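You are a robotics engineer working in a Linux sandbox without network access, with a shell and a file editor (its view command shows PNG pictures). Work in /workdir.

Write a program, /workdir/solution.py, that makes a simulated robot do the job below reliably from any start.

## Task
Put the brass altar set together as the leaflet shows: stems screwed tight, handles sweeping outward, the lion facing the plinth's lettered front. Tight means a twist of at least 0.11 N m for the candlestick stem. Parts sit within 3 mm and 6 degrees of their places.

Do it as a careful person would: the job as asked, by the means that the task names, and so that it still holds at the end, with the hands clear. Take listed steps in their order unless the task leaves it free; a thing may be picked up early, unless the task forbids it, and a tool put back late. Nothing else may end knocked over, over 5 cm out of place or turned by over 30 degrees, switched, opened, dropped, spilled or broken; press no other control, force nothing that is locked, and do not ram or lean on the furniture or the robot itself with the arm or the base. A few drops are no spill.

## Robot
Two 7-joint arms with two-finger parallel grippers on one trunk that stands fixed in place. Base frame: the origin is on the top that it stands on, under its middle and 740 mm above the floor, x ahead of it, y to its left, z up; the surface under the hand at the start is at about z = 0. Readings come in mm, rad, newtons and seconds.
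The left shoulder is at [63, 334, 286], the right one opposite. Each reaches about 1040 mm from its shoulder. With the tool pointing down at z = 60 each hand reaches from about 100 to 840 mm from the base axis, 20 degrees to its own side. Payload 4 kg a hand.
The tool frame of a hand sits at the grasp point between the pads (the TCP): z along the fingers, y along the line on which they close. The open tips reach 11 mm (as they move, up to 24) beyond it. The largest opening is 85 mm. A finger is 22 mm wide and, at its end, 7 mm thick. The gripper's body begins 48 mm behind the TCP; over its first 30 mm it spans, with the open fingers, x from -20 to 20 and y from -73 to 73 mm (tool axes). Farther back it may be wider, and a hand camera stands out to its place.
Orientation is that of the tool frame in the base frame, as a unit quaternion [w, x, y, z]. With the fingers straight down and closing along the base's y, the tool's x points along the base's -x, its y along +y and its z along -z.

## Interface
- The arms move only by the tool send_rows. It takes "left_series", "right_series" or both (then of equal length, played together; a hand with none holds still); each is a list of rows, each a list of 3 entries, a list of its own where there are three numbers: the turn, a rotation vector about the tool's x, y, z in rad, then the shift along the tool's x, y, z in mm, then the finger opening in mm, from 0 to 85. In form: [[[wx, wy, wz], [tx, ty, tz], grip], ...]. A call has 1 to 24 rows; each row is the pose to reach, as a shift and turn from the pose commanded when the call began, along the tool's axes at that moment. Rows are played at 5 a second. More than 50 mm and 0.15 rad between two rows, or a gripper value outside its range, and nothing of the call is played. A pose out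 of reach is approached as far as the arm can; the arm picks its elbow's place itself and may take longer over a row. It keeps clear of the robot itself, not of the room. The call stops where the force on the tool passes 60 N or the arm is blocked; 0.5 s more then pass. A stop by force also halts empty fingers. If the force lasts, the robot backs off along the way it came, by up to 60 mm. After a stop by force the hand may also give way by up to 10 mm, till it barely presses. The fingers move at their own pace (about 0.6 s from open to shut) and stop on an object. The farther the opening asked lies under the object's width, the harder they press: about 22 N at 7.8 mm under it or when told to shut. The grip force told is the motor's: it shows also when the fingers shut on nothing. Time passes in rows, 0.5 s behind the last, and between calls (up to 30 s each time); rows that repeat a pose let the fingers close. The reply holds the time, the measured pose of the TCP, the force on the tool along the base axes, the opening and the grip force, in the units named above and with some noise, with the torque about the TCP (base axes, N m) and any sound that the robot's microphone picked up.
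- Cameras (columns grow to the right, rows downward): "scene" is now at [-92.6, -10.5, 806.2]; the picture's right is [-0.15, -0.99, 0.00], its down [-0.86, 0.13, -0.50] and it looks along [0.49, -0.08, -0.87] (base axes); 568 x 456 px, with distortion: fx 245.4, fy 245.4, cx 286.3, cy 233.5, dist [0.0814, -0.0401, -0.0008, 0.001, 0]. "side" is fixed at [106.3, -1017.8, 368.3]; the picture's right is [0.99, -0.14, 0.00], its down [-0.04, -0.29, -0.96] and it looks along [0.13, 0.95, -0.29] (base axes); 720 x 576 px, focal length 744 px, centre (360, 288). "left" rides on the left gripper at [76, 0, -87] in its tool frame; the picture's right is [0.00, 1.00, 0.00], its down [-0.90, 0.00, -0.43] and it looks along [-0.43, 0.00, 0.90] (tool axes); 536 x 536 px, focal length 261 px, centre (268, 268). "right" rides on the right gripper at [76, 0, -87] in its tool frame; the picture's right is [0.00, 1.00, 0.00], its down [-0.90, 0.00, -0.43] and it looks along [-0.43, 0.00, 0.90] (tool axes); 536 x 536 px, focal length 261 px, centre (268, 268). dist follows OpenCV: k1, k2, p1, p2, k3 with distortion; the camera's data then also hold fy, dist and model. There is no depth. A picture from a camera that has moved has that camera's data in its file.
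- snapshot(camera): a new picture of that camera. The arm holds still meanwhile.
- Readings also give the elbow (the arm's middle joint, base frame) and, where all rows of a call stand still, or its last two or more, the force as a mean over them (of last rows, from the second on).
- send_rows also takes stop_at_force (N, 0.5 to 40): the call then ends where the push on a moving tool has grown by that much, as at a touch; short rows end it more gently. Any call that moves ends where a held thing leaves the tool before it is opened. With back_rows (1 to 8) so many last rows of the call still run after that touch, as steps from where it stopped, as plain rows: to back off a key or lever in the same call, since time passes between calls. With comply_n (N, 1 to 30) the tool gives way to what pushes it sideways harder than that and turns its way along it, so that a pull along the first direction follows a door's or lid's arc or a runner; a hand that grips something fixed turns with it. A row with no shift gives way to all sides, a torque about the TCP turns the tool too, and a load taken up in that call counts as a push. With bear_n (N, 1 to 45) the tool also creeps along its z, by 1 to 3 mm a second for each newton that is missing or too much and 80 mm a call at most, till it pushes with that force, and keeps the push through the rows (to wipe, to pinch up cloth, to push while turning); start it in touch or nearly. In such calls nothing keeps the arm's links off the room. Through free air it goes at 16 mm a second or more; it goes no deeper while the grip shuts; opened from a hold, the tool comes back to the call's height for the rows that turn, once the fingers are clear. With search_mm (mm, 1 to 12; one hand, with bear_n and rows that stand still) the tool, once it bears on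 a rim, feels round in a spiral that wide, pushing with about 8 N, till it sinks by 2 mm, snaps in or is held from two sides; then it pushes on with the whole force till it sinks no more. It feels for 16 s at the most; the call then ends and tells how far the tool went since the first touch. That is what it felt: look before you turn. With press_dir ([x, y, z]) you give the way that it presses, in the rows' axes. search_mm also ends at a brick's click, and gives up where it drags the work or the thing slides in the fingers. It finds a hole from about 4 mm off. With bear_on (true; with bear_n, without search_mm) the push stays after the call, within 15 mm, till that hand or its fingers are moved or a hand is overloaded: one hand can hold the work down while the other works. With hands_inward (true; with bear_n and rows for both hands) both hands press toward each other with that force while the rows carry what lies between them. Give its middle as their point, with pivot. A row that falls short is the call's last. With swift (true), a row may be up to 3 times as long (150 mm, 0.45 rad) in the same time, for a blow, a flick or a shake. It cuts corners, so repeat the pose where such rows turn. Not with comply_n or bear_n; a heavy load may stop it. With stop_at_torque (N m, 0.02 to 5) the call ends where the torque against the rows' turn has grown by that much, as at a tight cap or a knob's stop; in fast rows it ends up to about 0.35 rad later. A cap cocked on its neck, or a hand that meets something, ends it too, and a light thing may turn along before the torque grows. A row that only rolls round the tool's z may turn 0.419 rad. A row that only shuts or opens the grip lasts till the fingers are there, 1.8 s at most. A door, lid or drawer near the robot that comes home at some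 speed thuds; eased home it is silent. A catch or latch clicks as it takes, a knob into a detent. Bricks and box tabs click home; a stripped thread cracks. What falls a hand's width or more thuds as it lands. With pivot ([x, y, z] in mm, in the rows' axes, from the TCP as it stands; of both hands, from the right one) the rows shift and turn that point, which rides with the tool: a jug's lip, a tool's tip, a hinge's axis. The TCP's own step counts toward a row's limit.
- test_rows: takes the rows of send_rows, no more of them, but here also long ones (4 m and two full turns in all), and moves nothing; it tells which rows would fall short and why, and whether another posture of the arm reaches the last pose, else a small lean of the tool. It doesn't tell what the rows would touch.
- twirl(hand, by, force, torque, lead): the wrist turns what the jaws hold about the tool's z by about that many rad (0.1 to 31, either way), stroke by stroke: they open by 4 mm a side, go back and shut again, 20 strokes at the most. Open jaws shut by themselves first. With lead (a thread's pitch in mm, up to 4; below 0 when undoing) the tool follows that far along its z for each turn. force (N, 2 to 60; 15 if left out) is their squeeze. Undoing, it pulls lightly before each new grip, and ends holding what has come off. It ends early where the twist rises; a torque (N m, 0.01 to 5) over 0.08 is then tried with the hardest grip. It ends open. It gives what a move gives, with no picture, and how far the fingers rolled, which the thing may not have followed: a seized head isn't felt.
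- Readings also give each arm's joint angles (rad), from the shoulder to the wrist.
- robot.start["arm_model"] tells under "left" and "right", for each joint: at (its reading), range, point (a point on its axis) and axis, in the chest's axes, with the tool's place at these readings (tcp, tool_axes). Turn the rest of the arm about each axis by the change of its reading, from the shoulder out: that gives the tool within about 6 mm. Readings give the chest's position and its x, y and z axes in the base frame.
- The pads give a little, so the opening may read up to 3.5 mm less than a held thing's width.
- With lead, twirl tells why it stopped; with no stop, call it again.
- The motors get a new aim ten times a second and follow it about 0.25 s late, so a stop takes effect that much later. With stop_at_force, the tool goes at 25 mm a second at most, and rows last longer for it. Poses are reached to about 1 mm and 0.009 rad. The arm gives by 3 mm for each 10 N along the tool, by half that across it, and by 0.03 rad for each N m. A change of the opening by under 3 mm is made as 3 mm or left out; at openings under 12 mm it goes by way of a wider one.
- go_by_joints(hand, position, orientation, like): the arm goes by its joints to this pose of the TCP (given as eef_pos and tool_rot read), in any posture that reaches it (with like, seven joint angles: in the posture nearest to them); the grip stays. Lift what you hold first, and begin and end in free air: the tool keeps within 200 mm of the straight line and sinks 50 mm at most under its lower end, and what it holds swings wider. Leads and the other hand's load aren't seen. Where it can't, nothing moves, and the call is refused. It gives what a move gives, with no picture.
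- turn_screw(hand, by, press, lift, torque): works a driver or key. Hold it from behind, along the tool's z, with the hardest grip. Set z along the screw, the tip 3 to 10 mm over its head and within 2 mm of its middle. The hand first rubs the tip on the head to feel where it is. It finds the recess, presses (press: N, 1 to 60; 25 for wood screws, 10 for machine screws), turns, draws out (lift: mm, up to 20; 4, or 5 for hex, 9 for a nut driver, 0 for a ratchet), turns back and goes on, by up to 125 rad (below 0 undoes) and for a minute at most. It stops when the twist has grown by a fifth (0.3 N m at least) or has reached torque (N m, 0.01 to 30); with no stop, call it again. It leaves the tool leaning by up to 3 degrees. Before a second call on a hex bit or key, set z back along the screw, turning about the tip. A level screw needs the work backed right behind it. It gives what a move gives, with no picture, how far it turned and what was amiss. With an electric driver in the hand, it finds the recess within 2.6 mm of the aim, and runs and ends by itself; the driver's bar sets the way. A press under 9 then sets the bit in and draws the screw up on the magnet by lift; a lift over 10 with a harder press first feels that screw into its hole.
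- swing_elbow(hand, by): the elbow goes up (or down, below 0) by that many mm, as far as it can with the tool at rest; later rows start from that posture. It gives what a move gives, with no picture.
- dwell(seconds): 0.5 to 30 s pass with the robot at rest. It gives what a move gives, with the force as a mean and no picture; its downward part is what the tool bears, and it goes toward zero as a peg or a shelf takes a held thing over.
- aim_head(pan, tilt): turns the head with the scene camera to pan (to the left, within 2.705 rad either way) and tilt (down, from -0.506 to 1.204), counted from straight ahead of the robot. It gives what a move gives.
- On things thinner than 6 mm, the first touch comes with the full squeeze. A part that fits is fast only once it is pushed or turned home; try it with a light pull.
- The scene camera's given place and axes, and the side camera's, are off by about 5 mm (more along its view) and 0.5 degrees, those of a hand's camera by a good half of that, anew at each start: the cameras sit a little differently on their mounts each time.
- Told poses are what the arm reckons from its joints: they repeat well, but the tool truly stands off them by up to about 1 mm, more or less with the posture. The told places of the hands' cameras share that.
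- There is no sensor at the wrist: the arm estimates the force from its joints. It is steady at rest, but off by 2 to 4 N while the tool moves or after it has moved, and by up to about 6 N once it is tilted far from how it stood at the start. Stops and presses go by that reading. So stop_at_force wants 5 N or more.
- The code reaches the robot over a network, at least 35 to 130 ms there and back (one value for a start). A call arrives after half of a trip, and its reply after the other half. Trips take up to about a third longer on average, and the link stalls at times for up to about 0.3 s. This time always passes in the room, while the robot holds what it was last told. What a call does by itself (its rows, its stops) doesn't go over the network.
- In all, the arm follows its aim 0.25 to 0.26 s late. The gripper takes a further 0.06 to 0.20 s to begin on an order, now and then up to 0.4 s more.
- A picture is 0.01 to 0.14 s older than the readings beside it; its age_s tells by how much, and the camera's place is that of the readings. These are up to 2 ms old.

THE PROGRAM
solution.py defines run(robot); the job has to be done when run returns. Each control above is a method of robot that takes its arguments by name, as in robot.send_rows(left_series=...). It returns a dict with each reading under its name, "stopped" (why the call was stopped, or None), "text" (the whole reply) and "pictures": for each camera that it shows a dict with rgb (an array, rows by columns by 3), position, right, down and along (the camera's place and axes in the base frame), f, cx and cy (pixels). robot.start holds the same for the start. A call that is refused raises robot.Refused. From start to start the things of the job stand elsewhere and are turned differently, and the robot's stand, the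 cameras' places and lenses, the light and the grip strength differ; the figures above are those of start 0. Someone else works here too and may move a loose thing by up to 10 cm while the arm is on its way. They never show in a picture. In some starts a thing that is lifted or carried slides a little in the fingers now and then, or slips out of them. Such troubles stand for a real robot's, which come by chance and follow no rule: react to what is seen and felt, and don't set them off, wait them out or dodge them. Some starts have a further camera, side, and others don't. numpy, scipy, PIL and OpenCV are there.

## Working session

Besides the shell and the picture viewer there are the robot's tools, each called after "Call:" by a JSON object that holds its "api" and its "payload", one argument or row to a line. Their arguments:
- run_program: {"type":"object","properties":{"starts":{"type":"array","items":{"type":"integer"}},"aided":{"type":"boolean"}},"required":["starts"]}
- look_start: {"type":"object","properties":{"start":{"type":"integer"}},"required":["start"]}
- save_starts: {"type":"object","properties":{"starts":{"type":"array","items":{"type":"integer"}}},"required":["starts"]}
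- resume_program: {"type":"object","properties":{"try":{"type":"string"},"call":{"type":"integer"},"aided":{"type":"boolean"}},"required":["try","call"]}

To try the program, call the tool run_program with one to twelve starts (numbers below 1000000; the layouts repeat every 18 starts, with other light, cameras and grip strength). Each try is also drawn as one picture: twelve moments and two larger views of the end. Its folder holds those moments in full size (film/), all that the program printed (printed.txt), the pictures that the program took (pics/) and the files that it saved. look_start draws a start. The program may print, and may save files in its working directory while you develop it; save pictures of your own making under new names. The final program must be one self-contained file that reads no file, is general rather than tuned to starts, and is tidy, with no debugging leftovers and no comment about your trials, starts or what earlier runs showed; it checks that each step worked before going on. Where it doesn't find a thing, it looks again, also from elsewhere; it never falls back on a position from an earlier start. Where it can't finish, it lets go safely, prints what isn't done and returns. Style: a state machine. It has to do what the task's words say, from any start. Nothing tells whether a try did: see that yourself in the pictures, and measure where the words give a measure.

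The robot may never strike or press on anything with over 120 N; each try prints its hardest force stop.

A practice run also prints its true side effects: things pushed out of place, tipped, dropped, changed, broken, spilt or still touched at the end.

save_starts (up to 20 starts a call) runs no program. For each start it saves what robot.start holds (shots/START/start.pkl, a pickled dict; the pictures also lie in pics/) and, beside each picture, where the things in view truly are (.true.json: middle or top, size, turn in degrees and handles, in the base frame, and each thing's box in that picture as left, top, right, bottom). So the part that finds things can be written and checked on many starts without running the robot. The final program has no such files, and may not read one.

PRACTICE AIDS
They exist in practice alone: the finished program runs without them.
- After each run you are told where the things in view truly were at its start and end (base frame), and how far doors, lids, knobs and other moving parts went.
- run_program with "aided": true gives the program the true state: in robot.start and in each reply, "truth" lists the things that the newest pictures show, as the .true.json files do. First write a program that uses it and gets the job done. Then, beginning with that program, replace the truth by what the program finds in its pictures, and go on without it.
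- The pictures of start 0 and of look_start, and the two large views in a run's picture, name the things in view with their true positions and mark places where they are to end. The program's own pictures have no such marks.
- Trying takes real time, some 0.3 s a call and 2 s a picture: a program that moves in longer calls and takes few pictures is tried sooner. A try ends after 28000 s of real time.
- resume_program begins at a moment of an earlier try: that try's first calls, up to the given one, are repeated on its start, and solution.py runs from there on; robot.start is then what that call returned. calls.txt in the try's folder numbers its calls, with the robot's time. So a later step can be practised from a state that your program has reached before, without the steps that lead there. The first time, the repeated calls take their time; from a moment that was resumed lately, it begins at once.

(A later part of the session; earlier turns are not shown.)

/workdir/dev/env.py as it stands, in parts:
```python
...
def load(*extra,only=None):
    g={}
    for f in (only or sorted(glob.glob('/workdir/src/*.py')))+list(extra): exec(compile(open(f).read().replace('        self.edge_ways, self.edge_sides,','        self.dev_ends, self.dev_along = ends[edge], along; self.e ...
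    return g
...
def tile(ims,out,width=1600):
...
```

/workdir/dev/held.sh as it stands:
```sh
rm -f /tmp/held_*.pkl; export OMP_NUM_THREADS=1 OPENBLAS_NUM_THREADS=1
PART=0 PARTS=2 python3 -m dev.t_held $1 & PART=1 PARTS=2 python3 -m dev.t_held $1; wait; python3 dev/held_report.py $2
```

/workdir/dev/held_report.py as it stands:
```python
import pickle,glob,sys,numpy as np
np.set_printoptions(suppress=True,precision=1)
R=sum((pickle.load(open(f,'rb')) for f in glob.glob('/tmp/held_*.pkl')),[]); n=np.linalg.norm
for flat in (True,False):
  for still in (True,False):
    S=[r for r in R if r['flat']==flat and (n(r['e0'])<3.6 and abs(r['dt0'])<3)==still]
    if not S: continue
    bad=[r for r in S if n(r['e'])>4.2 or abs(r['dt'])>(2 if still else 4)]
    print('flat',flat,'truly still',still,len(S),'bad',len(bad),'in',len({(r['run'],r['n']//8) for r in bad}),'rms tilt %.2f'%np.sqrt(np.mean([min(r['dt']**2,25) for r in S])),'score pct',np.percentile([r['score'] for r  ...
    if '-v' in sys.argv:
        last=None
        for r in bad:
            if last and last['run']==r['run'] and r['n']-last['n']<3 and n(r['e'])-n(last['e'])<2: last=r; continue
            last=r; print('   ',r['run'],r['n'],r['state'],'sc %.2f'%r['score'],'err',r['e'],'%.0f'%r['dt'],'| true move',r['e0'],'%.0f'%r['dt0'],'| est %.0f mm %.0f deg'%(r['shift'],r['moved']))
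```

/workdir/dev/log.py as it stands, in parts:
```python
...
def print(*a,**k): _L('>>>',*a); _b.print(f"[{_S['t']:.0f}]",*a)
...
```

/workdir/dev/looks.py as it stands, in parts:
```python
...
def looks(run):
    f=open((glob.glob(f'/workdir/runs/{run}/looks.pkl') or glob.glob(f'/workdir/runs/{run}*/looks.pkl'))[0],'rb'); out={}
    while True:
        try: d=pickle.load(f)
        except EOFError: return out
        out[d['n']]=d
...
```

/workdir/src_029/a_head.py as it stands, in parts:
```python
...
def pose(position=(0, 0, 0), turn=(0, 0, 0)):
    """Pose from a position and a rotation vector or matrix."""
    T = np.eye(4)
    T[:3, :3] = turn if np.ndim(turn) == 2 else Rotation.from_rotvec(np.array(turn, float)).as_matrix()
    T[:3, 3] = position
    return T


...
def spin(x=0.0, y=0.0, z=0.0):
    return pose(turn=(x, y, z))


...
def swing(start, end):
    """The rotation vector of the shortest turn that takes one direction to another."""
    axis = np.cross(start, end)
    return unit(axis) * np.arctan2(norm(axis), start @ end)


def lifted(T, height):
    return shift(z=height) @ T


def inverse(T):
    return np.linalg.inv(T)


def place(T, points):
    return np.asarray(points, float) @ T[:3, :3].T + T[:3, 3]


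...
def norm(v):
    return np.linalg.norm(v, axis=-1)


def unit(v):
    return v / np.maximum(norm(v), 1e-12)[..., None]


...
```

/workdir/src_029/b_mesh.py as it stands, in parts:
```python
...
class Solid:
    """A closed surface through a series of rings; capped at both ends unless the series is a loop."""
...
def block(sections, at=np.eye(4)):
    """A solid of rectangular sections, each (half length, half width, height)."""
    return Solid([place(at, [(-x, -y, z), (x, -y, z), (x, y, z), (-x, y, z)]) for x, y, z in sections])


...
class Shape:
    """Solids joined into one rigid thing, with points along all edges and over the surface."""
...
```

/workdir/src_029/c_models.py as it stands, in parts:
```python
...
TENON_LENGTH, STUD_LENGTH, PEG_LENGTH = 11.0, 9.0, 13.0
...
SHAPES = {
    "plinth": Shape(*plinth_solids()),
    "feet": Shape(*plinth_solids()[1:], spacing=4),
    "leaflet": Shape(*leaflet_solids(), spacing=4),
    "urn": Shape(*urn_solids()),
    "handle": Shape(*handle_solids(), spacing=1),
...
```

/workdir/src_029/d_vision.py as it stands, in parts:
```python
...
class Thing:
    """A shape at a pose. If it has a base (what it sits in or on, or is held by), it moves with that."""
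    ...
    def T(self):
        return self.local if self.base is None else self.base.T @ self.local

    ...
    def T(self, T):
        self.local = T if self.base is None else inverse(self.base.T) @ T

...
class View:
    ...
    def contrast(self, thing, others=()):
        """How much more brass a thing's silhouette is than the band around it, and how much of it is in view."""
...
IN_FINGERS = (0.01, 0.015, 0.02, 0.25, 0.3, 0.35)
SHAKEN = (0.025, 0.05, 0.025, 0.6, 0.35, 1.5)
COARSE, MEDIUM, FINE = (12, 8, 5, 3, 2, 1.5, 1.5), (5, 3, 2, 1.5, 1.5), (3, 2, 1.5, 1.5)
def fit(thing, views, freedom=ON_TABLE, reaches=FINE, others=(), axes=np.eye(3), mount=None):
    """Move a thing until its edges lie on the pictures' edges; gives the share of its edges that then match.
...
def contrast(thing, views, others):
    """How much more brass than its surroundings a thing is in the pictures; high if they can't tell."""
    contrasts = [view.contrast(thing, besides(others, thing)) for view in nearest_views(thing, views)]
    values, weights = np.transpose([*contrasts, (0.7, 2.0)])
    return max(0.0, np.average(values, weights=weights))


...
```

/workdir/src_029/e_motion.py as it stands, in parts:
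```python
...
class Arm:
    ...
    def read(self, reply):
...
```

```bash
cd /workdir; cat > /tmp/h1.py <<'EOF'
import os
TH=float(os.environ.get('TH',0.6)); LAT=float(os.environ.get('LAT',2.5)); SW=float(os.environ.get('SW',0.05)); COMBO=int(os.environ.get('COMBO',0))
def square(part, contact):
    if part.kind=='handle' and abs(part.local[1,1])>0.9:
        at=pose(place(part.local,contact)); y=part.local[:3,1]
        part.local=at@pose(turn=swing(y,np.sign(y[1])*np.array([0,1.,0])))@inverse(at)@part.local
def detect_load(part, contact, view, others):
    flat=part.kind=='handle' and abs(part.local[1,1])>0.9
    def attempt(T, freedom, reaches):
        guess = Thing(part.kind, T)
        if flat: freedom=np.array(freedom)*[0.1,1,0.1,1,1,1]
        score = fit(guess, [view], freedom, reaches, others, part.base.T[:3, :3])
        score *= min(1.0, 0.3 + contrast(guess, [view], others))
        moved = norm(place(guess.T, corners) - place(start, corners)).max()
        return score - (T is not start) * min(0.22, 0.06 + 0.012 * moved), score, guess.T
    def best(attempts, count=1):
        return sorted(attempts, key=lambda entry: -entry[0])[:count]
    start, corners = part.T, [part.shape.low, part.shape.high]
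    pivot = pose(place(start, contact), part.base.T[:3, :3])
    slid = [lifted(start, -drop) for drop in range(2, 42, 2)]
    swung = [pivot @ spin(y=angle) @ inverse(pivot) @ start for angle in np.arange(-1.2, 1.21, 0.06)]
    squared = [pivot @ spin(x, 0, z) @ inverse(pivot) @ start for x, z in itertools.product((-0.09, 0, 0.09), repeat=2)]
    both=[pivot @ spin(y=angle) @ inverse(pivot) @ T for T in slid[3:16] for angle in (-0.45,-0.3,-0.15,0.15,0.3,0.45)]
    attempts = [attempt(start, IN_FINGERS, FINE)]
    for poses in (([] if flat else squared), slid, swung, both if COMBO else []):
        if poses and best(attempts)[0][1] < (TH if flat else 0.72):
            likely = best((attempt(T, IN_FINGERS, (3,)) for T in poses), 4)
            attempts += [attempt(T, (0.025,SW,0.025,LAT,0.35,LAT if LAT>1.5 else 1.5) if flat else SHAKEN, MEDIUM) for *_, T in likely]
    _, score, part.T = best(attempts)[0]
    return score
EOF
HOOK=/tmp/h1.py TH=0.6 LAT=2.5 bash dev/held.sh handle -v | sed '/flat False/,$d'; HOOK=/tmp/h1.py TH=0.66 LAT=2.5 COMBO=1 bash dev/held.sh handle -v | sed '/flat False/,$d'
```

```text
flat True truly still True 348 bad 18 in 11 rms tilt 0.77 score pct [0.6, 0.62, 0.69, 0.74]
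    018_start34 32 align sc 0.65 err [-0.6  2.3 -0.6] -2 | true move [-0.4 -0.2 -1.2] -0 | est 2 mm 2 deg
    025_start45 57 grasp sc 0.78 err [-0.3  0.1  1.8] -2 | true move [-0.4  0.1  1.8] -2 | est 0 mm 0 deg
    029_start56 27 align sc 0.76 err [1.  0.5 3.8] 3 | true move [ 0.4 -0.8  1.8] 0 | est 2 mm 3 deg
    025_start39 84 align sc 0.61 err [-0.5 -3.3  2.7] -2 | true move [-0.2 -2.3 -1.1] -3 | est 4 mm 1 deg
    025_start43 97 align sc 0.76 err [-0.1 -3.1 -1.7] 3 | true move [-0.5  0.3 -1. ] -1 | est 5 mm 4 deg
    025_start45 49 grasp sc 0.68 err [ 0.3 -0.5  2. ] -2 | true move [-0.  -0.5  2.2] -2 | est 0 mm 0 deg
    025_start45 129 grasp sc 0.60 err [ 0.3 -0.7  1.8] -3 | true move [ 0.4 -0.6  1.7] -3 | est 0 mm 0 deg
    029_start58 193 insert sc 0.73 err [-0.5 -0.9 11.3] -0 | true move [-0.5 -0.4 -1.4] -0 | est 13 mm 0 deg
    029_start60 35 align sc 0.70 err [ 0.4 -0.3  5.2] 0 | true move [ 1.9 -0.1  1.5] -0 | est 4 mm 0 deg
    029_start65 71 align sc 0.74 err [ 0.   1.2 -1.5] -2 | true move [ 0.6  1.2 -1.4] -2 | est 1 mm 1 deg
    029_start65 76 insert sc 0.70 err [-0.2  1.4 -1.7] -2 | true move [ 0.5  1.1 -1.6] -2 | est 1 mm 1 deg
flat True truly still False 42 bad 25 in 9 rms tilt 3.29 score pct [0.38, 0.49, 0.62, 0.7]
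    025_start40 27 put_back sc 0.42 err [-1.9 -4.6  9.4] 1 | true move [ -2.   -5.4 -25.9] -0 | est 36 mm 3 deg
    025_start40 44 put_back sc 0.75 err [0.6 0.1 5. ] 1 | true move [  0.5  -2.1 -26.7] -1 | est 32 mm 1 deg
    025_start45 41 grasp sc 0.72 err [-1.2 -0.4  4.4] 4 | true move [-1.  -0.1  4.8] 1 | est 2 mm 3 deg
    029_start65 26 grasp sc 0.35 err [-4.5 -8.  14.2] -16 | true move [ -5.1  -8.4 -22.9] -17 | est 37 mm 1 deg
    018_start25 35 align sc 0.61 err [  1.5 -21.2 -26.3] -3 | true move [  2.  -19.2 -26.4] -17 | est 8 mm 14 deg
    025_start38 73 align sc 0.67 err [-0.8  3.2 -3.2] -2 | true move [-0.9  3.1 -3.3] -1 | est 0 mm 1 deg
    025_start38 77 insert sc 0.71 err [ 0.2  3.2 -3.2] -1 | true move [ 0.1  3.2 -3.2] -1 | est 1 mm 2 deg
    025_start43 27 put_back sc 0.91 err [ 0.1 -3.1  9.4] 1 | true move [ -0.2  -0.5 -25.4] 1 | est 35 mm 1 deg
    029_start65 34 grasp sc 0.71 err [ 1.  -0.4  5.6] 16 | true move [-0.   2.6  6.2] -7 | est 14 mm 24 deg
flat True truly still True 348 bad 16 in 12 rms tilt 0.89 score pct [0.64, 0.67, 0.72, 0.78]
    018_start34 32 align sc 0.80 err [-0.9  5.   0.3] -6 | true move [-0.4 -0.2 -1.2] -0 | est 4 mm 6 deg
    025_start37 47 align sc 0.79 err [0.4 2.8 4.5] 2 | true move [ 0.4 -0.8  1.3] -1 | est 4 mm 3 deg
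    025_start45 57 grasp sc 0.78 err [-0.3  0.1  1.8] -2 | true move [-0.4  0.1  1.8] -2 | est 0 mm 0 deg
    025_start39 84 align sc 0.73 err [-0.3  4.3  4.6] 17 | true move [-0.2 -2.3 -1.1] -3 | est 17 mm 20 deg
    025_start40 54 align sc 0.78 err [ 0.  -0.8 -0.8] 3 | true move [0.2 0.9 1.6] 2 | est 3 mm 1 deg
    025_start43 97 align sc 0.76 err [-0.1 -3.1 -1.7] 3 | true move [-0.5  0.3 -1. ] -1 | est 5 mm 4 deg
    025_start45 49 grasp sc 0.68 err [ 0.3 -0.5  2. ] -2 | true move [-0.  -0.5  2.2] -2 | est 0 mm 0 deg
    029_start58 36 align sc 0.88 err [ 0.   0.2 -4.4] 1 | true move [-0.2 -1.7 -1.2] 0 | est 4 mm 1 deg
    029_start58 193 insert sc 0.73 err [-0.5 -0.9 11.3] -0 | true move [-0.5 -0.4 -1.4] -0 | est 13 mm 0 deg
    029_start65 71 align sc 0.74 err [ 0.   1.2 -1.5] -2 | true move [ 0.6  1.2 -1.4] -2 | est 1 mm 1 deg
    029_start65 76 insert sc 0.70 err [-0.2  1.4 -1.7] -2 | true move [ 0.5  1.1 -1.6] -2 | est 1 mm 1 deg
flat True truly still False 42 bad 27 in 9 rms tilt 3.21 score pct [0.4, 0.52, 0.69, 0.72]
    025_start40 27 put_back sc 0.42 err [-1.9 -4.6  9.4] 1 | true move [ -2.   -5.4 -25.9] -0 | est 36 mm 3 deg
    025_start40 44 put_back sc 0.75 err [0.6 0.1 5. ] 1 | true move [  0.5  -2.1 -26.7] -1 | est 32 mm 1 deg
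    025_start45 41 grasp sc 0.72 err [-1.2 -0.4  4.4] 4 | true move [-1.  -0.1  4.8] 1 | est 2 mm 3 deg
    029_start65 26 grasp sc 0.38 err [6.6 6.4 3.1] 10 | true move [ -5.1  -8.4 -22.9] -17 | est 40 mm 26 deg
    018_start25 35 align sc 0.69 err [  1.9 -29.4   0.1] -0 | true move [  2.  -19.2 -26.4] -17 | est 29 mm 17 deg
    025_start38 73 align sc 0.67 err [-0.8  3.2 -3.2] -2 | true move [-0.9  3.1 -3.3] -1 | est 0 mm 1 deg
    025_start43 27 put_back sc 0.91 err [ 0.2 -3.   9.1] 1 | true move [ -0.2  -0.5 -25.4] 1 | est 35 mm 1 deg
    029_start65 34 grasp sc 0.71 err [ 1.  -0.4  5.6] 16 | true move [-0.   2.6  6.2] -7 | est 14 mm 24 deg
```

```bash
cd /workdir; cat > /tmp/t.py <<'EOF'
from dev.looks import *
ims=[]
for run,ns in (('029_start58',(33,36)),('025_start43',(25,27)),('029_start65',(45,46)),('029_start60',(35,)),('029_start56',(27,))):
  L=looks(run)
  for n in ns:
    v,th,part=mk(L[n])
    im=cv2.resize(np.clip(v.colour[165:300,228:308,::-1]*215,0,255).astype('u1'),None,fx=5,fy=5,interpolation=cv2.INTER_CUBIC)
    cv2.putText(im,f"{run[-7:]} {n}",(3,14),0,0.5,(255,0,0),1); ims.append(im)
tile(ims,'v/a.png',1640)
EOF
python3 - <<EOF
exec(open('/tmp/t.py').read())
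EOF
```

```text
(no output)
```

View /workdir/v/a.png

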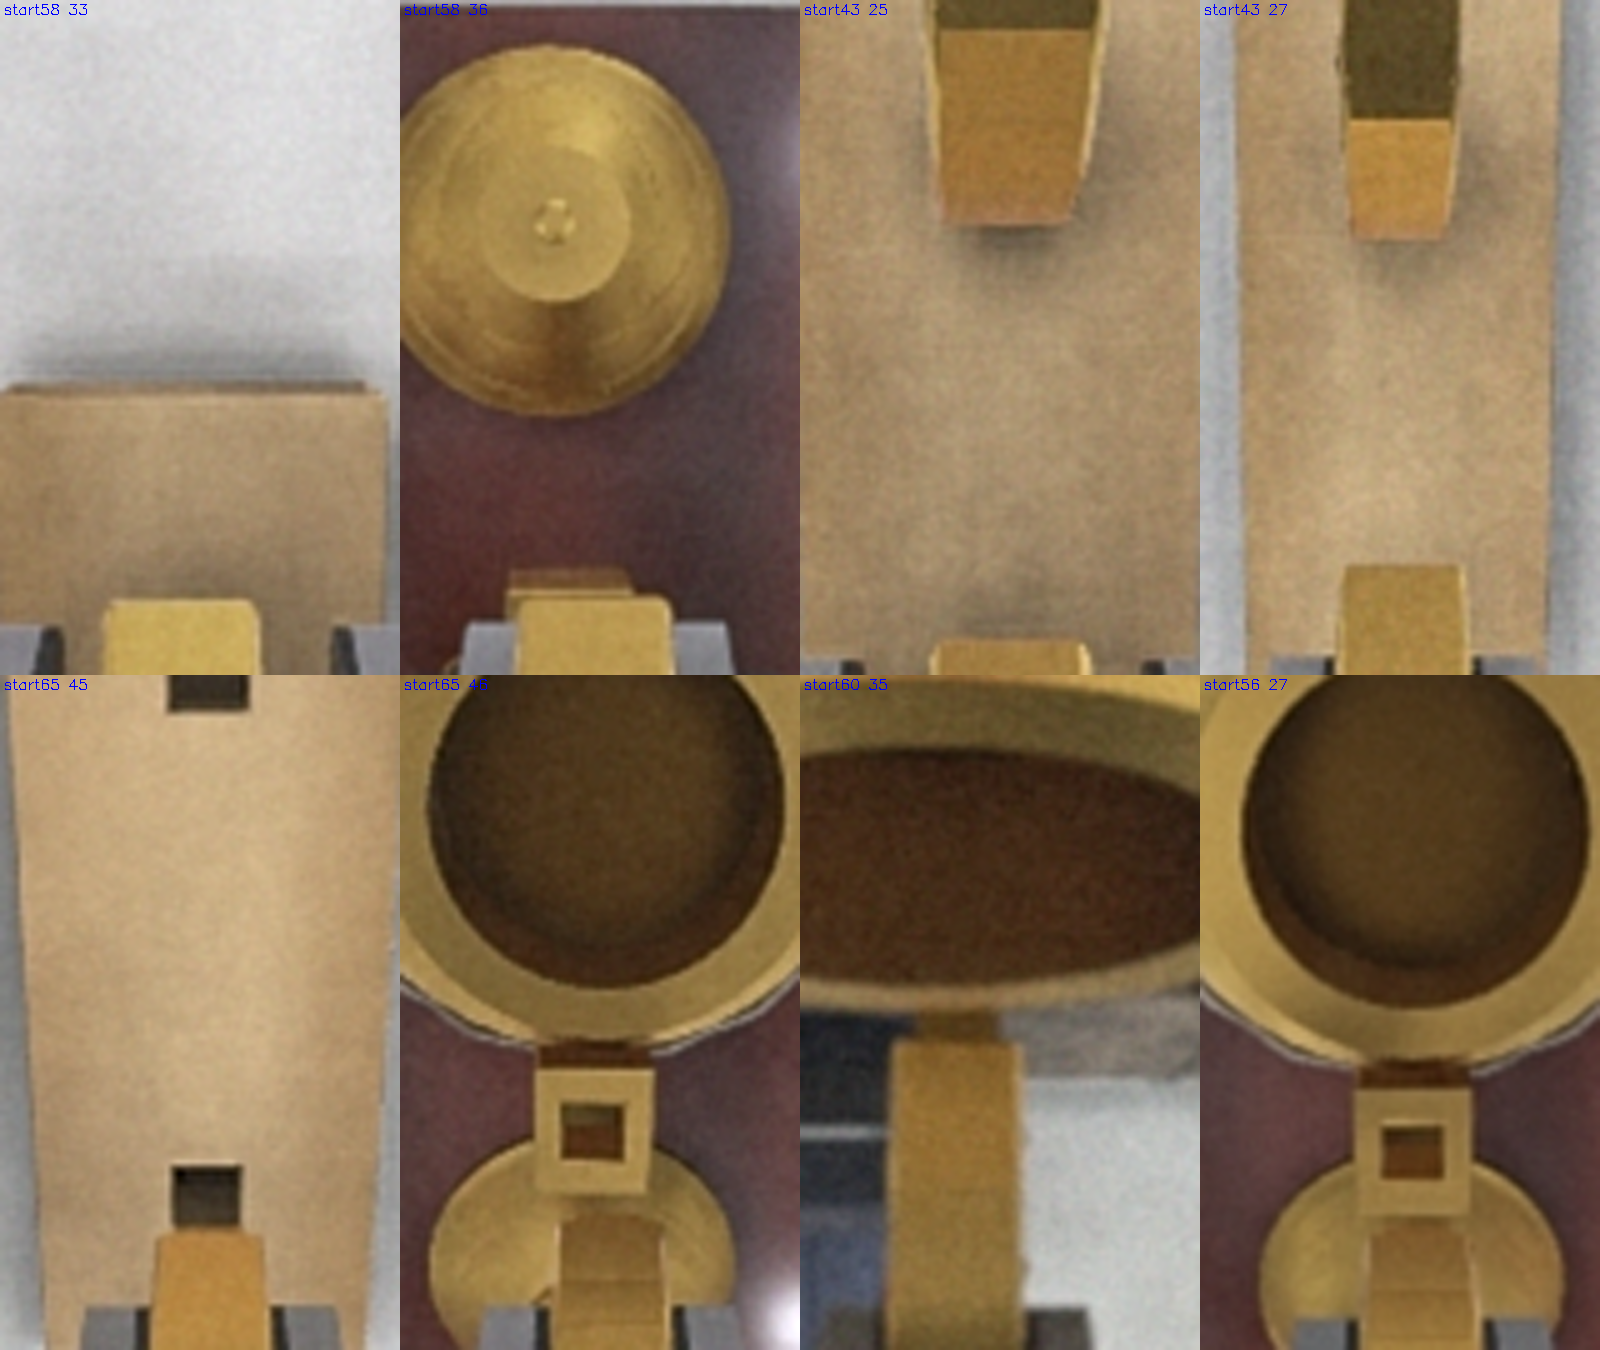

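```bash
cd /workdir; cat > /tmp/h2.py <<'EOF'
exec(open('/tmp/h1.py').read())
H=float(os.environ.get('H',6.0)); C=float(os.environ.get('C',0.9)); C2=float(os.environ.get('C2',0.9))
def handle_solids(at=np.eye(4)):
    sections = [(8.7, 0, -7.6, 0), (3.9, 20.3, -9.8, 22.4), (6.4, 33.9, -6.4, 41.1), (12.5, 42.8, 0.8, 53.9), (23.5, 46.8, 14.9, 60.7)]
    rings=[]
    for a,b,c,d in sections:
        A,B=np.array([a,0,b]),np.array([c,0,d]); u=unit(B-A)*C2; y=np.array([0,1.,0])
        rings.append(place(at,[A+u-H*y,B-u-H*y,B-(H-C)*y,B+(H-C)*y,B-u+H*y,A+u+H*y,A+(H-C)*y,A-(H-C)*y]))
    return [Solid(rings), block([(2.9, 2.9, -TENON_LENGTH), (4, 4, -9), (4, 4, 1)], at)]
SHAPES['handle']=Shape(*handle_solids(),spacing=1)
EOF
for c in "6.0 0.9 0.85" "6.0 0.85 0.9" "6.0 0.7 0.9"; do set -- $c; echo "== $c"; H=$1 C=$2 C2=$3 HOOK=/tmp/h2.py TH=0.62 LAT=1.0 bash dev/held.sh handle; done; cat dev/fitshape.py | head -50
```

```text
== 6.0 0.9 0.85
flat True truly still True 348 bad 27 in 13 rms tilt 0.92 score pct [0.55, 0.63, 0.71, 0.79]
flat True truly still False 42 bad 27 in 10 rms tilt 3.42 score pct [0.39, 0.46, 0.55, 0.7]
flat False truly still True 169 bad 36 in 24 rms tilt 1.58 score pct [0.49, 0.55, 0.61, 0.65]
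flat False truly still False 20 bad 15 in 6 rms tilt 3.82 score pct [0.39, 0.47, 0.57, 0.59]
== 6.0 0.85 0.9
flat True truly still True 348 bad 9 in 6 rms tilt 0.70 score pct [0.6, 0.64, 0.71, 0.75]
flat True truly still False 42 bad 27 in 10 rms tilt 3.24 score pct [0.39, 0.43, 0.58, 0.66]
flat False truly still True 169 bad 52 in 31 rms tilt 1.68 score pct [0.64, 0.66, 0.72, 0.75]
flat False truly still False 20 bad 7 in 3 rms tilt 2.61 score pct [0.22, 0.26, 0.67, 0.75]
== 6.0 0.7 0.9
flat True truly still True 348 bad 7 in 5 rms tilt 0.68 score pct [0.61, 0.64, 0.71, 0.76]
flat True truly still False 42 bad 26 in 10 rms tilt 3.25 score pct [0.38, 0.43, 0.55, 0.66]
flat False truly still True 169 bad 37 in 24 rms tilt 1.47 score pct [0.6, 0.67, 0.73, 0.76]
flat False truly still False 20 bad 7 in 4 rms tilt 2.80 score pct [0.39, 0.48, 0.7, 0.75]
from dev.env import *
g=load('/workdir/dev/shapes0.py'); globals().update(g)
from dev.base0 import Rq
np.set_printoptions(suppress=True,linewidth=200,precision=2)
def tool(L,h): return pose(L[h+'_eef_pos'],Rq(L[h+'_tool_rot']))
def getview(f):
    d=pickle.load(open(f,'rb')); L=d['last']
    sc=[]
    for h in HANDS:
        own=norm(np.array(L[h+'_eef_pos'])-d['pic']['position'])<120 and abs(place(inverse(tool(L,h)),d['pic']['position'])[0]-76)<3
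        sc+=hand_screens(tool(L,h),L[h+'_gripper_width'],1.2 if own else 3.5)
    return View(d['pic'],screens=sc),L
def shapefit(kind,obs,p,fixed=(),iters=14,sig=1.0):
    p=np.array(p,float);p0=p.copy(); n=len(p)
    sp=np.full(n,sig); sp[list(fixed)]=1e-3
    sh=Shape(*build(kind,p))
    things=[Thing(kind,T,sh) for v,T in obs]
    for t,(v,T) in zip(things,obs):
        fit(t,[v],(0.02,0.02,0.05,4,4,4),(10,8,6,4,3,2)); fit(t,[v],(0.03,0.03,0.05,4,4,4),(4,3,2,2))
    for it in range(iters):
        reach=3 if it<4 else 2 if it<8 else 1.5
        sh=Shape(*build(kind,p),spacing=0.8)
        dV=np.array([np.vstack([s.points for s in build(kind,p+1e-3*np.eye(n)[k])])-sh.points for k in range(n)])/1e-3
        N=n+6*len(obs); H=np.zeros((N,N)); b=np.zeros(N); H[:n,:n]=np.diag(sp**-2.); b[:n]=(p0-p)/sp**2; tot=[]
        for j,(t,(v,T)) in enumerate(zip(things,obs)):
            t.shape=sh; idx=v.edges(t,gap=1.5); X,m,sl,w=v.match(t,idx,reach)
            e=sh.dev_ends[idx];a=sh.dev_along[idx][None,:,None]
            dP=dV[:,e[:,0]]*(1-a)+dV[:,e[:,1]]*a
            J=np.zeros((len(idx),N)); J[:,:n]=np.einsum('kij,ij->ik',dP,sl@t.T[:3,:3]); J[:,n+6*j:n+6*j+6]=np.hstack([np.cross(X-t.middle,sl),sl])
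            w=w/(1+(m/(0.4*reach))**2)**2
            H+=(J.T*w)@J; b+=(J.T*w)@m; k=np.arange(n+6*j,n+6*j+6); H[k,k]+=np.array([0.01]*3+[0.7]*3)**-2
            tot.append(np.sqrt((w*m*m).sum()/w.sum()))
        s=np.linalg.solve(H,b); p+=s[:n]
        for j,t in enumerate(things):
            c=t.middle; d=s[n+6*j:n+6*j+6]; t.T=pose(c+d[3:],d[:3])@pose(-c)@t.T
    print(kind,'rms',np.array(tot)); print(np.round(p,2).tolist())
    print('  size',sh.high-sh.low, 'moved',[np.round(t.middle-place(T,sh.middle),1).tolist() for t,(v,T) in zip(things,obs)])
    return p,[overlay(g,v,[t],box=260) for t,(v,T) in zip(things,obs)]
D=np.radians
def held(run,name,c,z,toolyaw,Tobj,ks=('side0.0','side-0.8','side-1.6','under','held')):
    G=inverse(pose((c[0],c[1],z),(0,0,toolyaw))@TOOL_DOWN)@Tobj
    out=[]
    for k in ks:
        v,L=getview(f'runs/{run}/{name}_{k}.pkl'); out.append((v,tool(L,'right')@G))
    return out
def table(pat,T): return [(getview(f)[0],T) for f in sorted(glob.glob(pat))]
def Z(x,y,z,a): return pose((x,y,z),(0,0,D(a)))
OBS=dict(
 stem=lambda: held('004_start2','stem',(347,-264),56,0,Z(347,-264,0,0))+table('runs/003_start9/stem_*',pose((320,241,14),(0,0,D(-89)))@spin(y=D(91))@shift(z=-45)),
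 urn=lambda: held('004_start2','urn',(379,-145),108,D(-70),Z(379,-145,0,-70))+table('runs/003_start9/urn_*',Z(360,-262,0,77)),
```

```bash
cd /workdir; H=6.0 C=0.7 C2=0.9 HOOK=/tmp/h2.py TH=0.62 LAT=1.0 bash dev/held.sh handle -v | sed '/flat False/,$d'; python3 - <<'EOF'
import pickle,glob,numpy as np
np.set_printoptions(suppress=True,precision=1)
R=sum((pickle.load(open(f,'rb')) for f in glob.glob('/tmp/held_*.pkl')),[]); n=np.linalg.norm
seen=set()
for r in R:
    if r['flat'] and (n(r['e0'])>5 or abs(r['dt0'])>4):
        k=(r['run'],round(r['e0'][2]/4))
        if k not in seen: print(r['run'],r['n'],r['state'],'true',r['e0'],round(r['dt0']),'err',r['e'],round(r['dt']),'sc %.2f'%r['score'])
        seen.add(k)
EOF
```

```text
flat True truly still True 348 bad 7 in 5 rms tilt 0.68 score pct [0.61, 0.64, 0.71, 0.76]
    025_start45 57 grasp sc 0.69 err [-0.3  0.1  1.9] -2 | true move [-0.4  0.1  1.8] -2 | est 0 mm 0 deg
    025_start40 52 grasp sc 0.68 err [ 2.  -1.5  2.1] -3 | true move [ 2.2 -1.5 -0.3] -3 | est 3 mm 0 deg
    025_start45 49 grasp sc 0.64 err [ 0.3 -0.5  2.1] -2 | true move [-0.  -0.5  2.2] -2 | est 0 mm 0 deg
    029_start65 71 align sc 0.75 err [-0.   1.2 -1.6] -2 | true move [ 0.6  1.2 -1.4] -2 | est 1 mm 0 deg
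    029_start65 76 insert sc 0.71 err [-0.3  1.4 -1.6] -2 | true move [ 0.5  1.1 -1.6] -2 | est 1 mm 1 deg
flat True truly still False 42 bad 26 in 10 rms tilt 3.25 score pct [0.38, 0.43, 0.55, 0.66]
    025_start40 27 put_back sc 0.44 err [-2.  -5.1 10.4] 1 | true move [ -2.   -5.4 -25.9] -0 | est 37 mm 3 deg
    025_start40 44 put_back sc 0.78 err [ 0.3 -2.   9. ] 0 | true move [  0.5  -2.1 -26.7] -1 | est 36 mm 1 deg
    025_start45 41 grasp sc 0.55 err [-0.9 -0.4  5.1] 2 | true move [-1.  -0.1  4.8] 1 | est 0 mm 1 deg
    029_start65 26 grasp sc 0.34 err [-4.9 -8.4 13. ] -16 | true move [ -5.1  -8.4 -22.9] -17 | est 36 mm 1 deg
    018_start25 35 align sc 0.45 err [  1.5 -19.8 -26.3] -13 | true move [  2.  -19.2 -26.4] -17 | est 2 mm 4 deg
    025_start38 73 align sc 0.66 err [-0.8  3.3 -3.2] -2 | true move [-0.9  3.1 -3.3] -1 | est 0 mm 1 deg
    025_start43 27 put_back sc 0.81 err [-0.  -0.8  5.1] 2 | true move [ -0.2  -0.5 -25.4] 1 | est 31 mm 2 deg
    025_start45 65 grasp sc 0.61 err [-1.8  3.7  3.7] -2 | true move [-2.   4.3  0.5] -4 | est 2 mm 3 deg
    029_start65 34 grasp sc 0.49 err [-0.2  3.4  5.9] -10 | true move [-0.   2.6  6.2] -7 | est 2 mm 3 deg
025_start40 27 put_back true [ -2.   -5.4 -25.9] 0 err [-2.  -5.1 10.4] 1 sc 0.44
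025_start40 44 put_back true [  0.5  -2.1 -26.7] -1 err [ 0.3 -2.   9. ] 0 sc 0.78
025_start40 45 set_down true [-16.9   9.8 -17.3] -2 err [ 7.1 -4.2  4.2] -1 sc 0.71
025_start41 42 put_back true [  0.3   2.4 -24.3] -2 err [ 0.9  1.3 -1.4] -1 sc 0.59
025_start41 43 set_down true [-20.3  -0.6 -12.1] -1 err [-1.1  0.2  0.2] 0 sc 0.69
029_start65 26 grasp true [ -5.1  -8.4 -22.9] -17 err [-4.9 -8.4 13. ] -16 sc 0.34
018_start25 35 align true [  2.  -19.2 -26.4] -17 err [  1.5 -19.8 -26.3] -13 sc 0.45
018_start25 40 align true [  0.9 -19.5 -25.9] -17 err [  0.4 -20.4 -26.4] -16 sc 0.48
025_start42 68 set_down true [-2.1  0.6 -7.7] 1 err [-1.3  0.2 -1.8] -1 sc 0.70
025_start43 27 put_back true [ -0.2  -0.5 -25.4] 1 err [-0.  -0.8  5.1] 2 sc 0.81
025_start43 28 set_down true [-10.9 -18.6 -14.9] 0 err [1.9 3.7 1.4] -2 sc 0.89
025_start45 65 grasp true [-2.   4.3  0.5] -4 err [-1.8  3.7  3.7] -2 sc 0.61
029_start65 34 grasp true [-0.   2.6  6.2] -7 err [-0.2  3.4  5.9] -10 sc 0.49
```

```bash
cd /workdir; cat runs/029_start63/printed.txt | cut -c1-110 | head -40; grep -n "^== approach\|SEARCH\|>>>" runs/029_start63/log.txt | cut -c1-140 | head -50
```

```text
[169] (urn slid 4)
[210] approach: the handle is not where it was
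[266] carry: the right hand was stopped: stopped in row 7 (right hand): the held thing left the tool; the comm
[266] (handle at [ 285. -383.   66.] bottom 30, grasped at t=262)
[318] carry: the right hand was stopped: stopped in row 10 (right hand): the held thing left the tool; the com
[318] (handle at [ 263. -356.   62.] bottom 48, grasped at t=312)
[479] (handle slid 5)
[629] (handle slid 2)
[631] (handle slid 3)
[692] (search handle)
[692] (handle slid 10)
[692] insert: the handle has slipped
[692] (handle at [ 185. -348.   35.] bottom -1, grasped at t=615)
[829] (search handle)
[829] (handle slid 3)
[841] (handle slid 3)
[844] (handle slid 3)
[874] (search handle)
[874] (handle slid 3)
[876] insert: the handle doesn't go in
[876] (handle at [ 175. -344.   71.] bottom 35, grasped at t=755)
[1107] (search handle)
[1107] (handle slid 3)
[1113] (handle slid 3)
[1147] (search handle)
[1149] insert: the handle doesn't go in
[1149] (handle at [ 183. -353.   69.] bottom 33, grasped at t=1037)
[1168] carry: no free way
[1168] (handle at [ 351. -157.  308.] bottom 286, grasped at t=1150)
[1325] (search handle)
[1325] (handle slid 3)
[1334] check: the handle is not where it was put
[1396] (handle slid 3)
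[1396] carry: the handle can't be set down as it is held
[1396] (handle at [ 196. -290.   34.] bottom 26, grasped at t=1395)
[1404] (handle slid 4)
[1903] (stem slid 4)
[2362] the altar set is together
[2362] real time 2807 cpu 307 calls 1140
7:== approach t=106 call=47 cpu=34 urn right lean 0.00 cost 0.0 pt 100 at [ 359. -262.   52.] tilt 0 -> plinth
28:== approach t=183 call=77 cpu=38 handle left lean 0.05 cost 0.3 pt 34 at [ 186. -339.   47.] tilt 3 -> urn
31:>>> approach: the handle is not where it was
37:== approach t=241 call=102 cpu=41 handle right lean 0.52 cost 0.8 pt 34 at [ 216. -397.   46.] tilt 1 -> urn
45:>>> carry: the right hand was stopped: stopped in row 7 (right hand): the held thing left the tool; the commanded pose is now the measure
51:== approach t=290 call=133 cpu=45 handle right lean 0.75 cost 0.8 pt 34 at [ 277. -430.   10.] tilt 73 -> urn
59:>>> carry: the right hand was stopped: stopped in row 10 (right hand): the held thing left the tool; the commanded pose is now the measur
65:== approach t=338 call=163 cpu=49 handle right lean 0.70 cost 0.8 pt 34 at [ 187. -340.   45.] tilt 5 -> urn
85:== approach t=386 call=193 cpu=62 handle right lean 0.45 cost 0.0 pt 25 at [ 324. -371.   17.] tilt 99 -> SHOVE [-27.5  -47.63   0.  ]
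95:== approach t=436 call=218 cpu=77 handle right lean 0.17 cost 0.8 pt 34 at [ 317. -391.   17.] tilt 99 -> table
110:== approach t=511 call=253 cpu=85 handle left lean 0.53 cost 3.0 pt 25 at [ 419. -239.   17.] tilt 99 -> table
125:== approach t=583 call=287 cpu=88 handle right lean 0.53 cost 3.8 pt 42 at [ 214. -201.    5.] tilt 90 -> stand
171:   SEARCH time: 692.1
184:>>> insert: the handle has slipped
197:== approach t=732 call=378 cpu=97 handle right lean 0.52 cost 3.5 pt 42 at [ 214. -208.    7.] tilt 90 -> stand
243:   SEARCH time: 828.7
277:   SEARCH time: 873.5
290:>>> insert: the handle doesn't go in
303:== approach t=919 call=498 cpu=111 handle left lean 0.02 cost 1.3 pt 8 at [ 140. -240.    7.] tilt 90 -> table
318:== approach t=999 call=534 cpu=118 handle right lean 0.52 cost 3.8 pt 42 at [ 300. -301.    6.] tilt 90 -> stand
364:   SEARCH time: 1107.0
399:   SEARCH time: 1146.6
412:>>> insert: the handle doesn't go in
417:>>> carry: no free way
427:== approach t=1212 call=655 cpu=139 handle left lean 0.54 cost 3.8 pt 42 at [ 335. -195.    6.] tilt 90 -> stand
473:   SEARCH time: 1325.3
491:>>> check: the handle is not where it was put
497:== approach t=1369 call=745 cpu=154 handle right lean 0.54 cost 3.5 pt 42 at [ 194. -291.    6.] tilt 89 -> stand
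504:>>> carry: the handle can't be set down as it is held
517:== approach t=1432 call=781 cpu=161 handle right lean 0.52 cost 3.5 pt 42 at [ 210. -211.    6.] tilt 90 -> stand
537:== approach t=1481 call=811 cpu=163 handle left lean 0.52 cost 0.8 pt 34 at [ 134. -345.   45.] tilt 0 -> urn
557:== approach t=1543 call=842 cpu=168 lid left lean 0.00 cost 0.0 pt 52 at [180.  11.  33.] tilt 0 -> urn
577:== approach t=1584 call=871 cpu=224 stem right lean 0.53 cost 0.3 pt 37 at [319. 243.  13.] tilt 90 -> table
592:== approach t=1676 call=903 cpu=233 stem left lean 0.00 cost 0.0 pt 75 at [389. 241.  44.] tilt 0 -> plinth
617:== approach t=1844 call=935 cpu=261 stem left lean 0.55 cost 0.3 pt 37 at [ 376. -400.   14.] tilt 91 -> table
632:== approach t=1946 call=973 cpu=266 stem right lean 0.00 cost 0.0 pt 75 at [ 391. -389.   45.] tilt 0 -> plinth
657:== approach t=2106 call=1005 cpu=271 pan right lean 0.00 cost 0.0 pt 8 at [204.  99.   7.] tilt 0 -> stem
677:== approach t=2155 call=1035 cpu=275 pan left lean 0.00 cost 0.0 pt 8 at [483. 112.   7.] tilt 0 -> stem
697:== approach t=2207 call=1065 cpu=292 socket right lean 0.00 cost 0.3 pt 25 at [189. 274.  16.] tilt 0 -> pan
717:== approach t=2282 call=1097 cpu=299 socket right lean 0.26 cost 0.8 pt 25 at [209. 378.  16.] tilt 0 -> pan
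760:>>> the altar set is together
761:>>> real time 2807 cpu 307 calls 1140
```

```bash
cd /workdir; sed -n '125,150p;171p;182,196p' runs/029_start63/log.txt | cut -c1-150 | sed 's/stopped in row \([0-9]*\).*False/\1/'; python3 -m dev.looks 029_start63 74 75 76 77 78 80 -p 60 -b 400; sed -n '/^def facing/,/^def detect_load/p' src/d_vision.py
```

```text
== approach t=583 call=287 cpu=88 handle right lean 0.53 cost 3.8 pt 42 at [ 214. -201.    5.] tilt 90 -> stand
   #72 locate handle 0.89 moved [ 0.16 -0.02  0.1 ] [-0.4  0.1  0. ] | true[ 2.3 -0.8  0.4] yaw 61.0 (61) tilt 90 (90)
   #73 locate handle 0.89 moved [0.66 0.09 0.59] [ 0.1 -0.2 -0. ] | true[ 1.7 -0.9 -0.3] yaw 61.0 (61) tilt 90 (89)
   #74 locate handle 0.85 moved [0.6  0.09 0.42] [ 0.5 -0.4 -0.1] | true[ 1.1 -0.9 -0.8] yaw 61.0 (61) tilt 90 (89)
== grasp t=613 call=300 cpu=89
   #75 load 0.77 w 16.6 moved [-0.75 -0.66 -1.06] [ 0.5 -1.2  3.2] | true[ 1.1  0.4 -0.2] yaw 63.0 (64) tilt 90 (89)
== carry t=617 call=303 cpu=89
== align t=628 call=306 cpu=90
   #76 load 0.73 w 16.0 moved [-0.59  0.3  -1.72] [-0.9  0.5 -1.5] | true[-1.4  0.3  1.9] yaw -153.0 (-154) tilt 3 (1)
   #76 locate stand 0.94 moved [ 0.1  -1.47  0.05] [-0. -0.  0.] | true[0.9 0.3 0.1] yaw -63.0 (117) tilt 0 (0)
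   #77 load 0.83 w 16.0 moved [-3.39  0.52  0.19] [0.8 3.8 0.8] | true[0.6 0.  2.2] yaw -151.0 (-152) tilt 3 (4)
   #77 locate stand 0.98 moved [-0.28 -0.23 -0.08] [ 0.  -0.  -0.4] | true[1.2 0.5 0.1] yaw -63.0 (117) tilt 0 (0)
== insert t=631 call=310 cpu=90
   stop: stopped in row 7 (right hand): the force on the tool changed by as much as was asked; the commanded pose now lies on the row's line, as far a
   #78 load 0.87 w 16.0 moved [0.21 0.08 0.14] [ 0.1 -0.4  0.4] | true[ 0.8 -0.6  1.9] yaw -152.0 (-153) tilt 1 (0)
   stop: stopped in row 6 (right hand): the force on the tool changed by as much as was asked; the commanded pose now lies on the row's line, as far a
   #79 load 0.93 w 16.0 moved [0.13 0.04 0.12] [ 0.1 -0.2  0.3] | true[ 0.6 -0.3  1.6] yaw -153.0 (-153) tilt 1 (0)
   stop: stopped in row 6 (right hand): the force on the tool changed by as much as was asked; the commanded pose now lies on the row's line, as far a
   #80 load 0.90 w 16.0 moved [0.03 0.04 0.07] [ 0.  -0.1  0.2] | true[ 0.7 -0.3  1.9] yaw -153.0 (-153) tilt 1 (0)
   stop: stopped in row 6 (right hand): the force on the tool changed by as much as was asked; the commanded pose now lies on the row's line, as far a
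   #81 load 0.91 w 16.0 moved [ 0.03 -0.01  0.06] [ 0.  -0.1  0. ] | true[0.8 0.  1.3] yaw -153.0 (-153) tilt 1 (0)
   stop: stopped in row 6 (right hand): the force on the tool changed by as much as was asked; the commanded pose now lies on the row's line, as far a
   #82 load 0.88 w 16.0 moved [0.04 0.   0.04] [ 0.  -0.1  0.1] | true[ 0.9 -0.6  1.5] yaw -153.0 (-153) tilt 1 (0)
   stop: stopped in row 6 (right hand): the force on the tool changed by as much as was asked; the commanded pose now lies on the row's line, as far a
   #83 load 0.91 w 16.0 moved [-0.06 -0.    0.03] [ 0.   0.1 -0.1] | true[ 0.1 -0.7  1.3] yaw -153.0 (-153) tilt 0 (1)
   off home [-1.14  2.83 30.79] [ 0.1  0.4 -0.2] F [-0.7 -1.1 -4. ] -> align
   SEARCH time: 692.1
right_tool_rot: [-0.
   #93 load 0.45 w 16.0 moved [-5.28  8.13  1.07] [10.2  6.2  7.6] | true[-2.   0.3  4.1] yaw -144.0 (-145) tilt 17 (12)
>>> insert: the handle has slipped
== recover t=692 call=356 cpu=92
== put_back t=694 call=357 cpu=92
   #94 load 0.10 w 16.0 moved [-0.    0.06 -0.01] [0.3 0.  0.2] | true[-3.2  3.  19.5] yaw -144.0 (-153) tilt 17 (1)
== carry t=696 call=359 cpu=92
== set_down t=701 call=361 cpu=93
   #95 load 0.06 w 16.0 moved [-0.03  0.03 -0.01] [0.1 0.1 0.1] | true[-4.9  1.5 19.7] yaw -126.0 (-135) tilt 16 (0)
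   stop: stopped in row 14 (right hand): the force on the tool changed by as much as was asked; the commanded pose now lies on the row's line, as far 
== release t=709 call=365 cpu=93
== examine t=712 call=367 cpu=93
== identify t=732 call=378 cpu=93
   views [96, 97, 98] found [('pan', [483.0, 112.0, 7.0], 0), ('lid', [180.0, 11.0, 33.0], 0), ('pan', [204.0, 99.0, 7.0], 0), ('socket', [189.0, 274.
== choose t=732 call=378 cpu=95
def facing(T, views, marks, shade):
    """Of a pose and its half turn, the one whose marks show more of a shade (an image, given a view)."""
    def amount(T):
        values = [0.0]
        for view in views:
            pixels = view.project(place(T, marks))[0]
            x, y = pixels[view.inside(pixels)].round().astype(int).T
            values += list(shade(view)[y, x][~view.screened[y, x]])
        return np.mean(values)

    return max(T, T @ spin(z=np.pi), key=amount)


def detect_plinth(views, before, riders):
    """The plinth's pose, from its dark red top. Its three brass rings tell its front, unless it is known from before."""
    tried, rated = [], []
    for view in views:
        red = (view.redness > 0.08) & (view.yellow < 0.05) & (view.colour[..., 0] < 0.9) & ~view.screened
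        red = cv2.morphologyEx(red.astype(np.uint8), cv2.MORPH_OPEN, np.ones((2, 2), np.uint8))
        red = cv2.morphologyEx(red, cv2.MORPH_CLOSE, np.ones((9, 9), np.uint8))
        for outline in cv2.findContours(red, cv2.RETR_EXTERNAL, cv2.CHAIN_APPROX_SIMPLE)[0]:
            points = view.ground(outline[:, 0], 0.7 * PLINTH_TOP)[:, :2].astype(np.float32)
            centre, sides, degrees = cv2.minAreaRect(points)
            if not (on_table(centre) and 270 < max(sides) < 345 and 85 < min(sides) < 150):
                continue
            start = pose((*centre, 0), (0, 0, np.radians(degrees) + np.pi / 2 * (sides[1] > sides[0])))
            if before and start[:3, 0] @ before.T[:3, 0] < 0:
                start = start @ spin(z=np.pi)
            plinth = Thing("plinth", start)
            if not any(alike(plinth, other, 8) for other in tried):
                parts = [Thing(part.kind, start @ inverse(before.T) @ part.T, plinth) for part in riders]
                rated.append((fit(plinth, views, reaches=COARSE, others=parts), plinth.T))
                tried += [Thing("plinth", start), plinth]
    share, T = max(rated, key=lambda entry: entry[0], default=(0, None))
    if share < 0.3:
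        return None
    return T if before else facing(T, views, RING_MARKS, lambda view: view.yellow)


def empty_slots(T, things):
    """The poses of the slots in a stand at T that hold none of the things."""
    return [T @ slot for slot in RACK_SLOTS if all(distance(T @ slot, thing.T) > 10 for thing in things)]


def detect_handles(stand, views, others, flips):
    """More handles that stand in the stand's slots. The best one settles by which of the flips the stand is turned."""
    def rate(slot, freedom, reaches):
        handles = [Thing("handle", slot @ turn) for turn in QUARTERS]
        return max(((fit(handle, nearest_views(handle, views), freedom, reaches, others), handle) for handle in handles),
                   key=lambda entry: entry[0])

    rated = []
    for flip in flips:
        for slot in empty_slots(stand.T @ spin(z=flip), others):
            share, handle = rate(slot, IN_PLACE, FINE)
            share, handle = (share, handle) if share > 0.55 else rate(lifted(slot, 3), COCKED, COARSE)
            if share > 0.55 and contrast(handle, views, others) > 0.5:
                rated.append((share, flip, handle))
    rated.sort(key=lambda entry: -entry[0])
    if rated:
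        stand.T = stand.T @ spin(z=rated[0][1])
    return [Thing("handle", handle.T, stand if lean_of(handle.T) < 0.05 else None)
            for _, flip, handle in rated if flip == rated[0][1]]


def detect_seated(seat, views, others):
    """The part that the pictures show in a seat, at home, askew or (the lid) turned; None if they show none."""
    def attempt(T, freedom, reaches, handicap):
        guess = Thing(seat.kind, T)
        share = fit(guess, views, freedom, reaches, others)
        return share - handicap, share, guess

    lid = seat.kind == "lid"
    attempts = [attempt(seat.T, TURNED if lid else IN_PLACE, FINE + FINE, 0)]
    attempts += [attempt(lifted(seat.T, height * seat.depth), ASKEW, MEDIUM, 0.1) for height in (0, 0.5, 1)]
    attempts += [attempt(seat.T @ turn, TURNED, FINE + FINE, 0.03) for turn in TURNS[1:] if lid]
    _, share, part = max(attempts, key=lambda entry: entry[0])
    return part if share > 0.42 and share * contrast(part, views, others) > 0.3 else None


def detect_astray(seat, views, others):
    """The part that the pictures show beside or across a seat that it has missed; None if they show none."""
    def ranked(guesses, reaches):
        return sorted(((fit(guess, views, ANYWAY, reaches, others), guess) for guess in guesses), key=lambda entry: -entry[0])

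    middle = place(seat.T, SHAPES[seat.kind].middle)
    spots = [middle, *(middle + about_z(bearing) @ [13, 0, 0] for bearing in np.arange(12) * np.pi / 6)]
    tilts = [about_z(bearing) @ [tilt, 0, 0] for bearing in np.arange(8) * np.pi / 4 for tilt in (0.8, 1.6, 2.4)]
    poses = [pose(spot, tilt) @ pose(-middle) @ seat.T for spot in spots for tilt in ((0, 0, 0), (np.pi, 0, 0), *tilts)]
    likely = ranked((Thing(seat.kind, T) for T in poses), (3, 3))[:24]
    share, part = ranked((guess for _, guess in likely), (3, 3, 3, *FINE))[0]
    return part if share > 0.55 and contrast(part, views, others) > 0.5 else None


def detect_load(part, contact, view, others):
```

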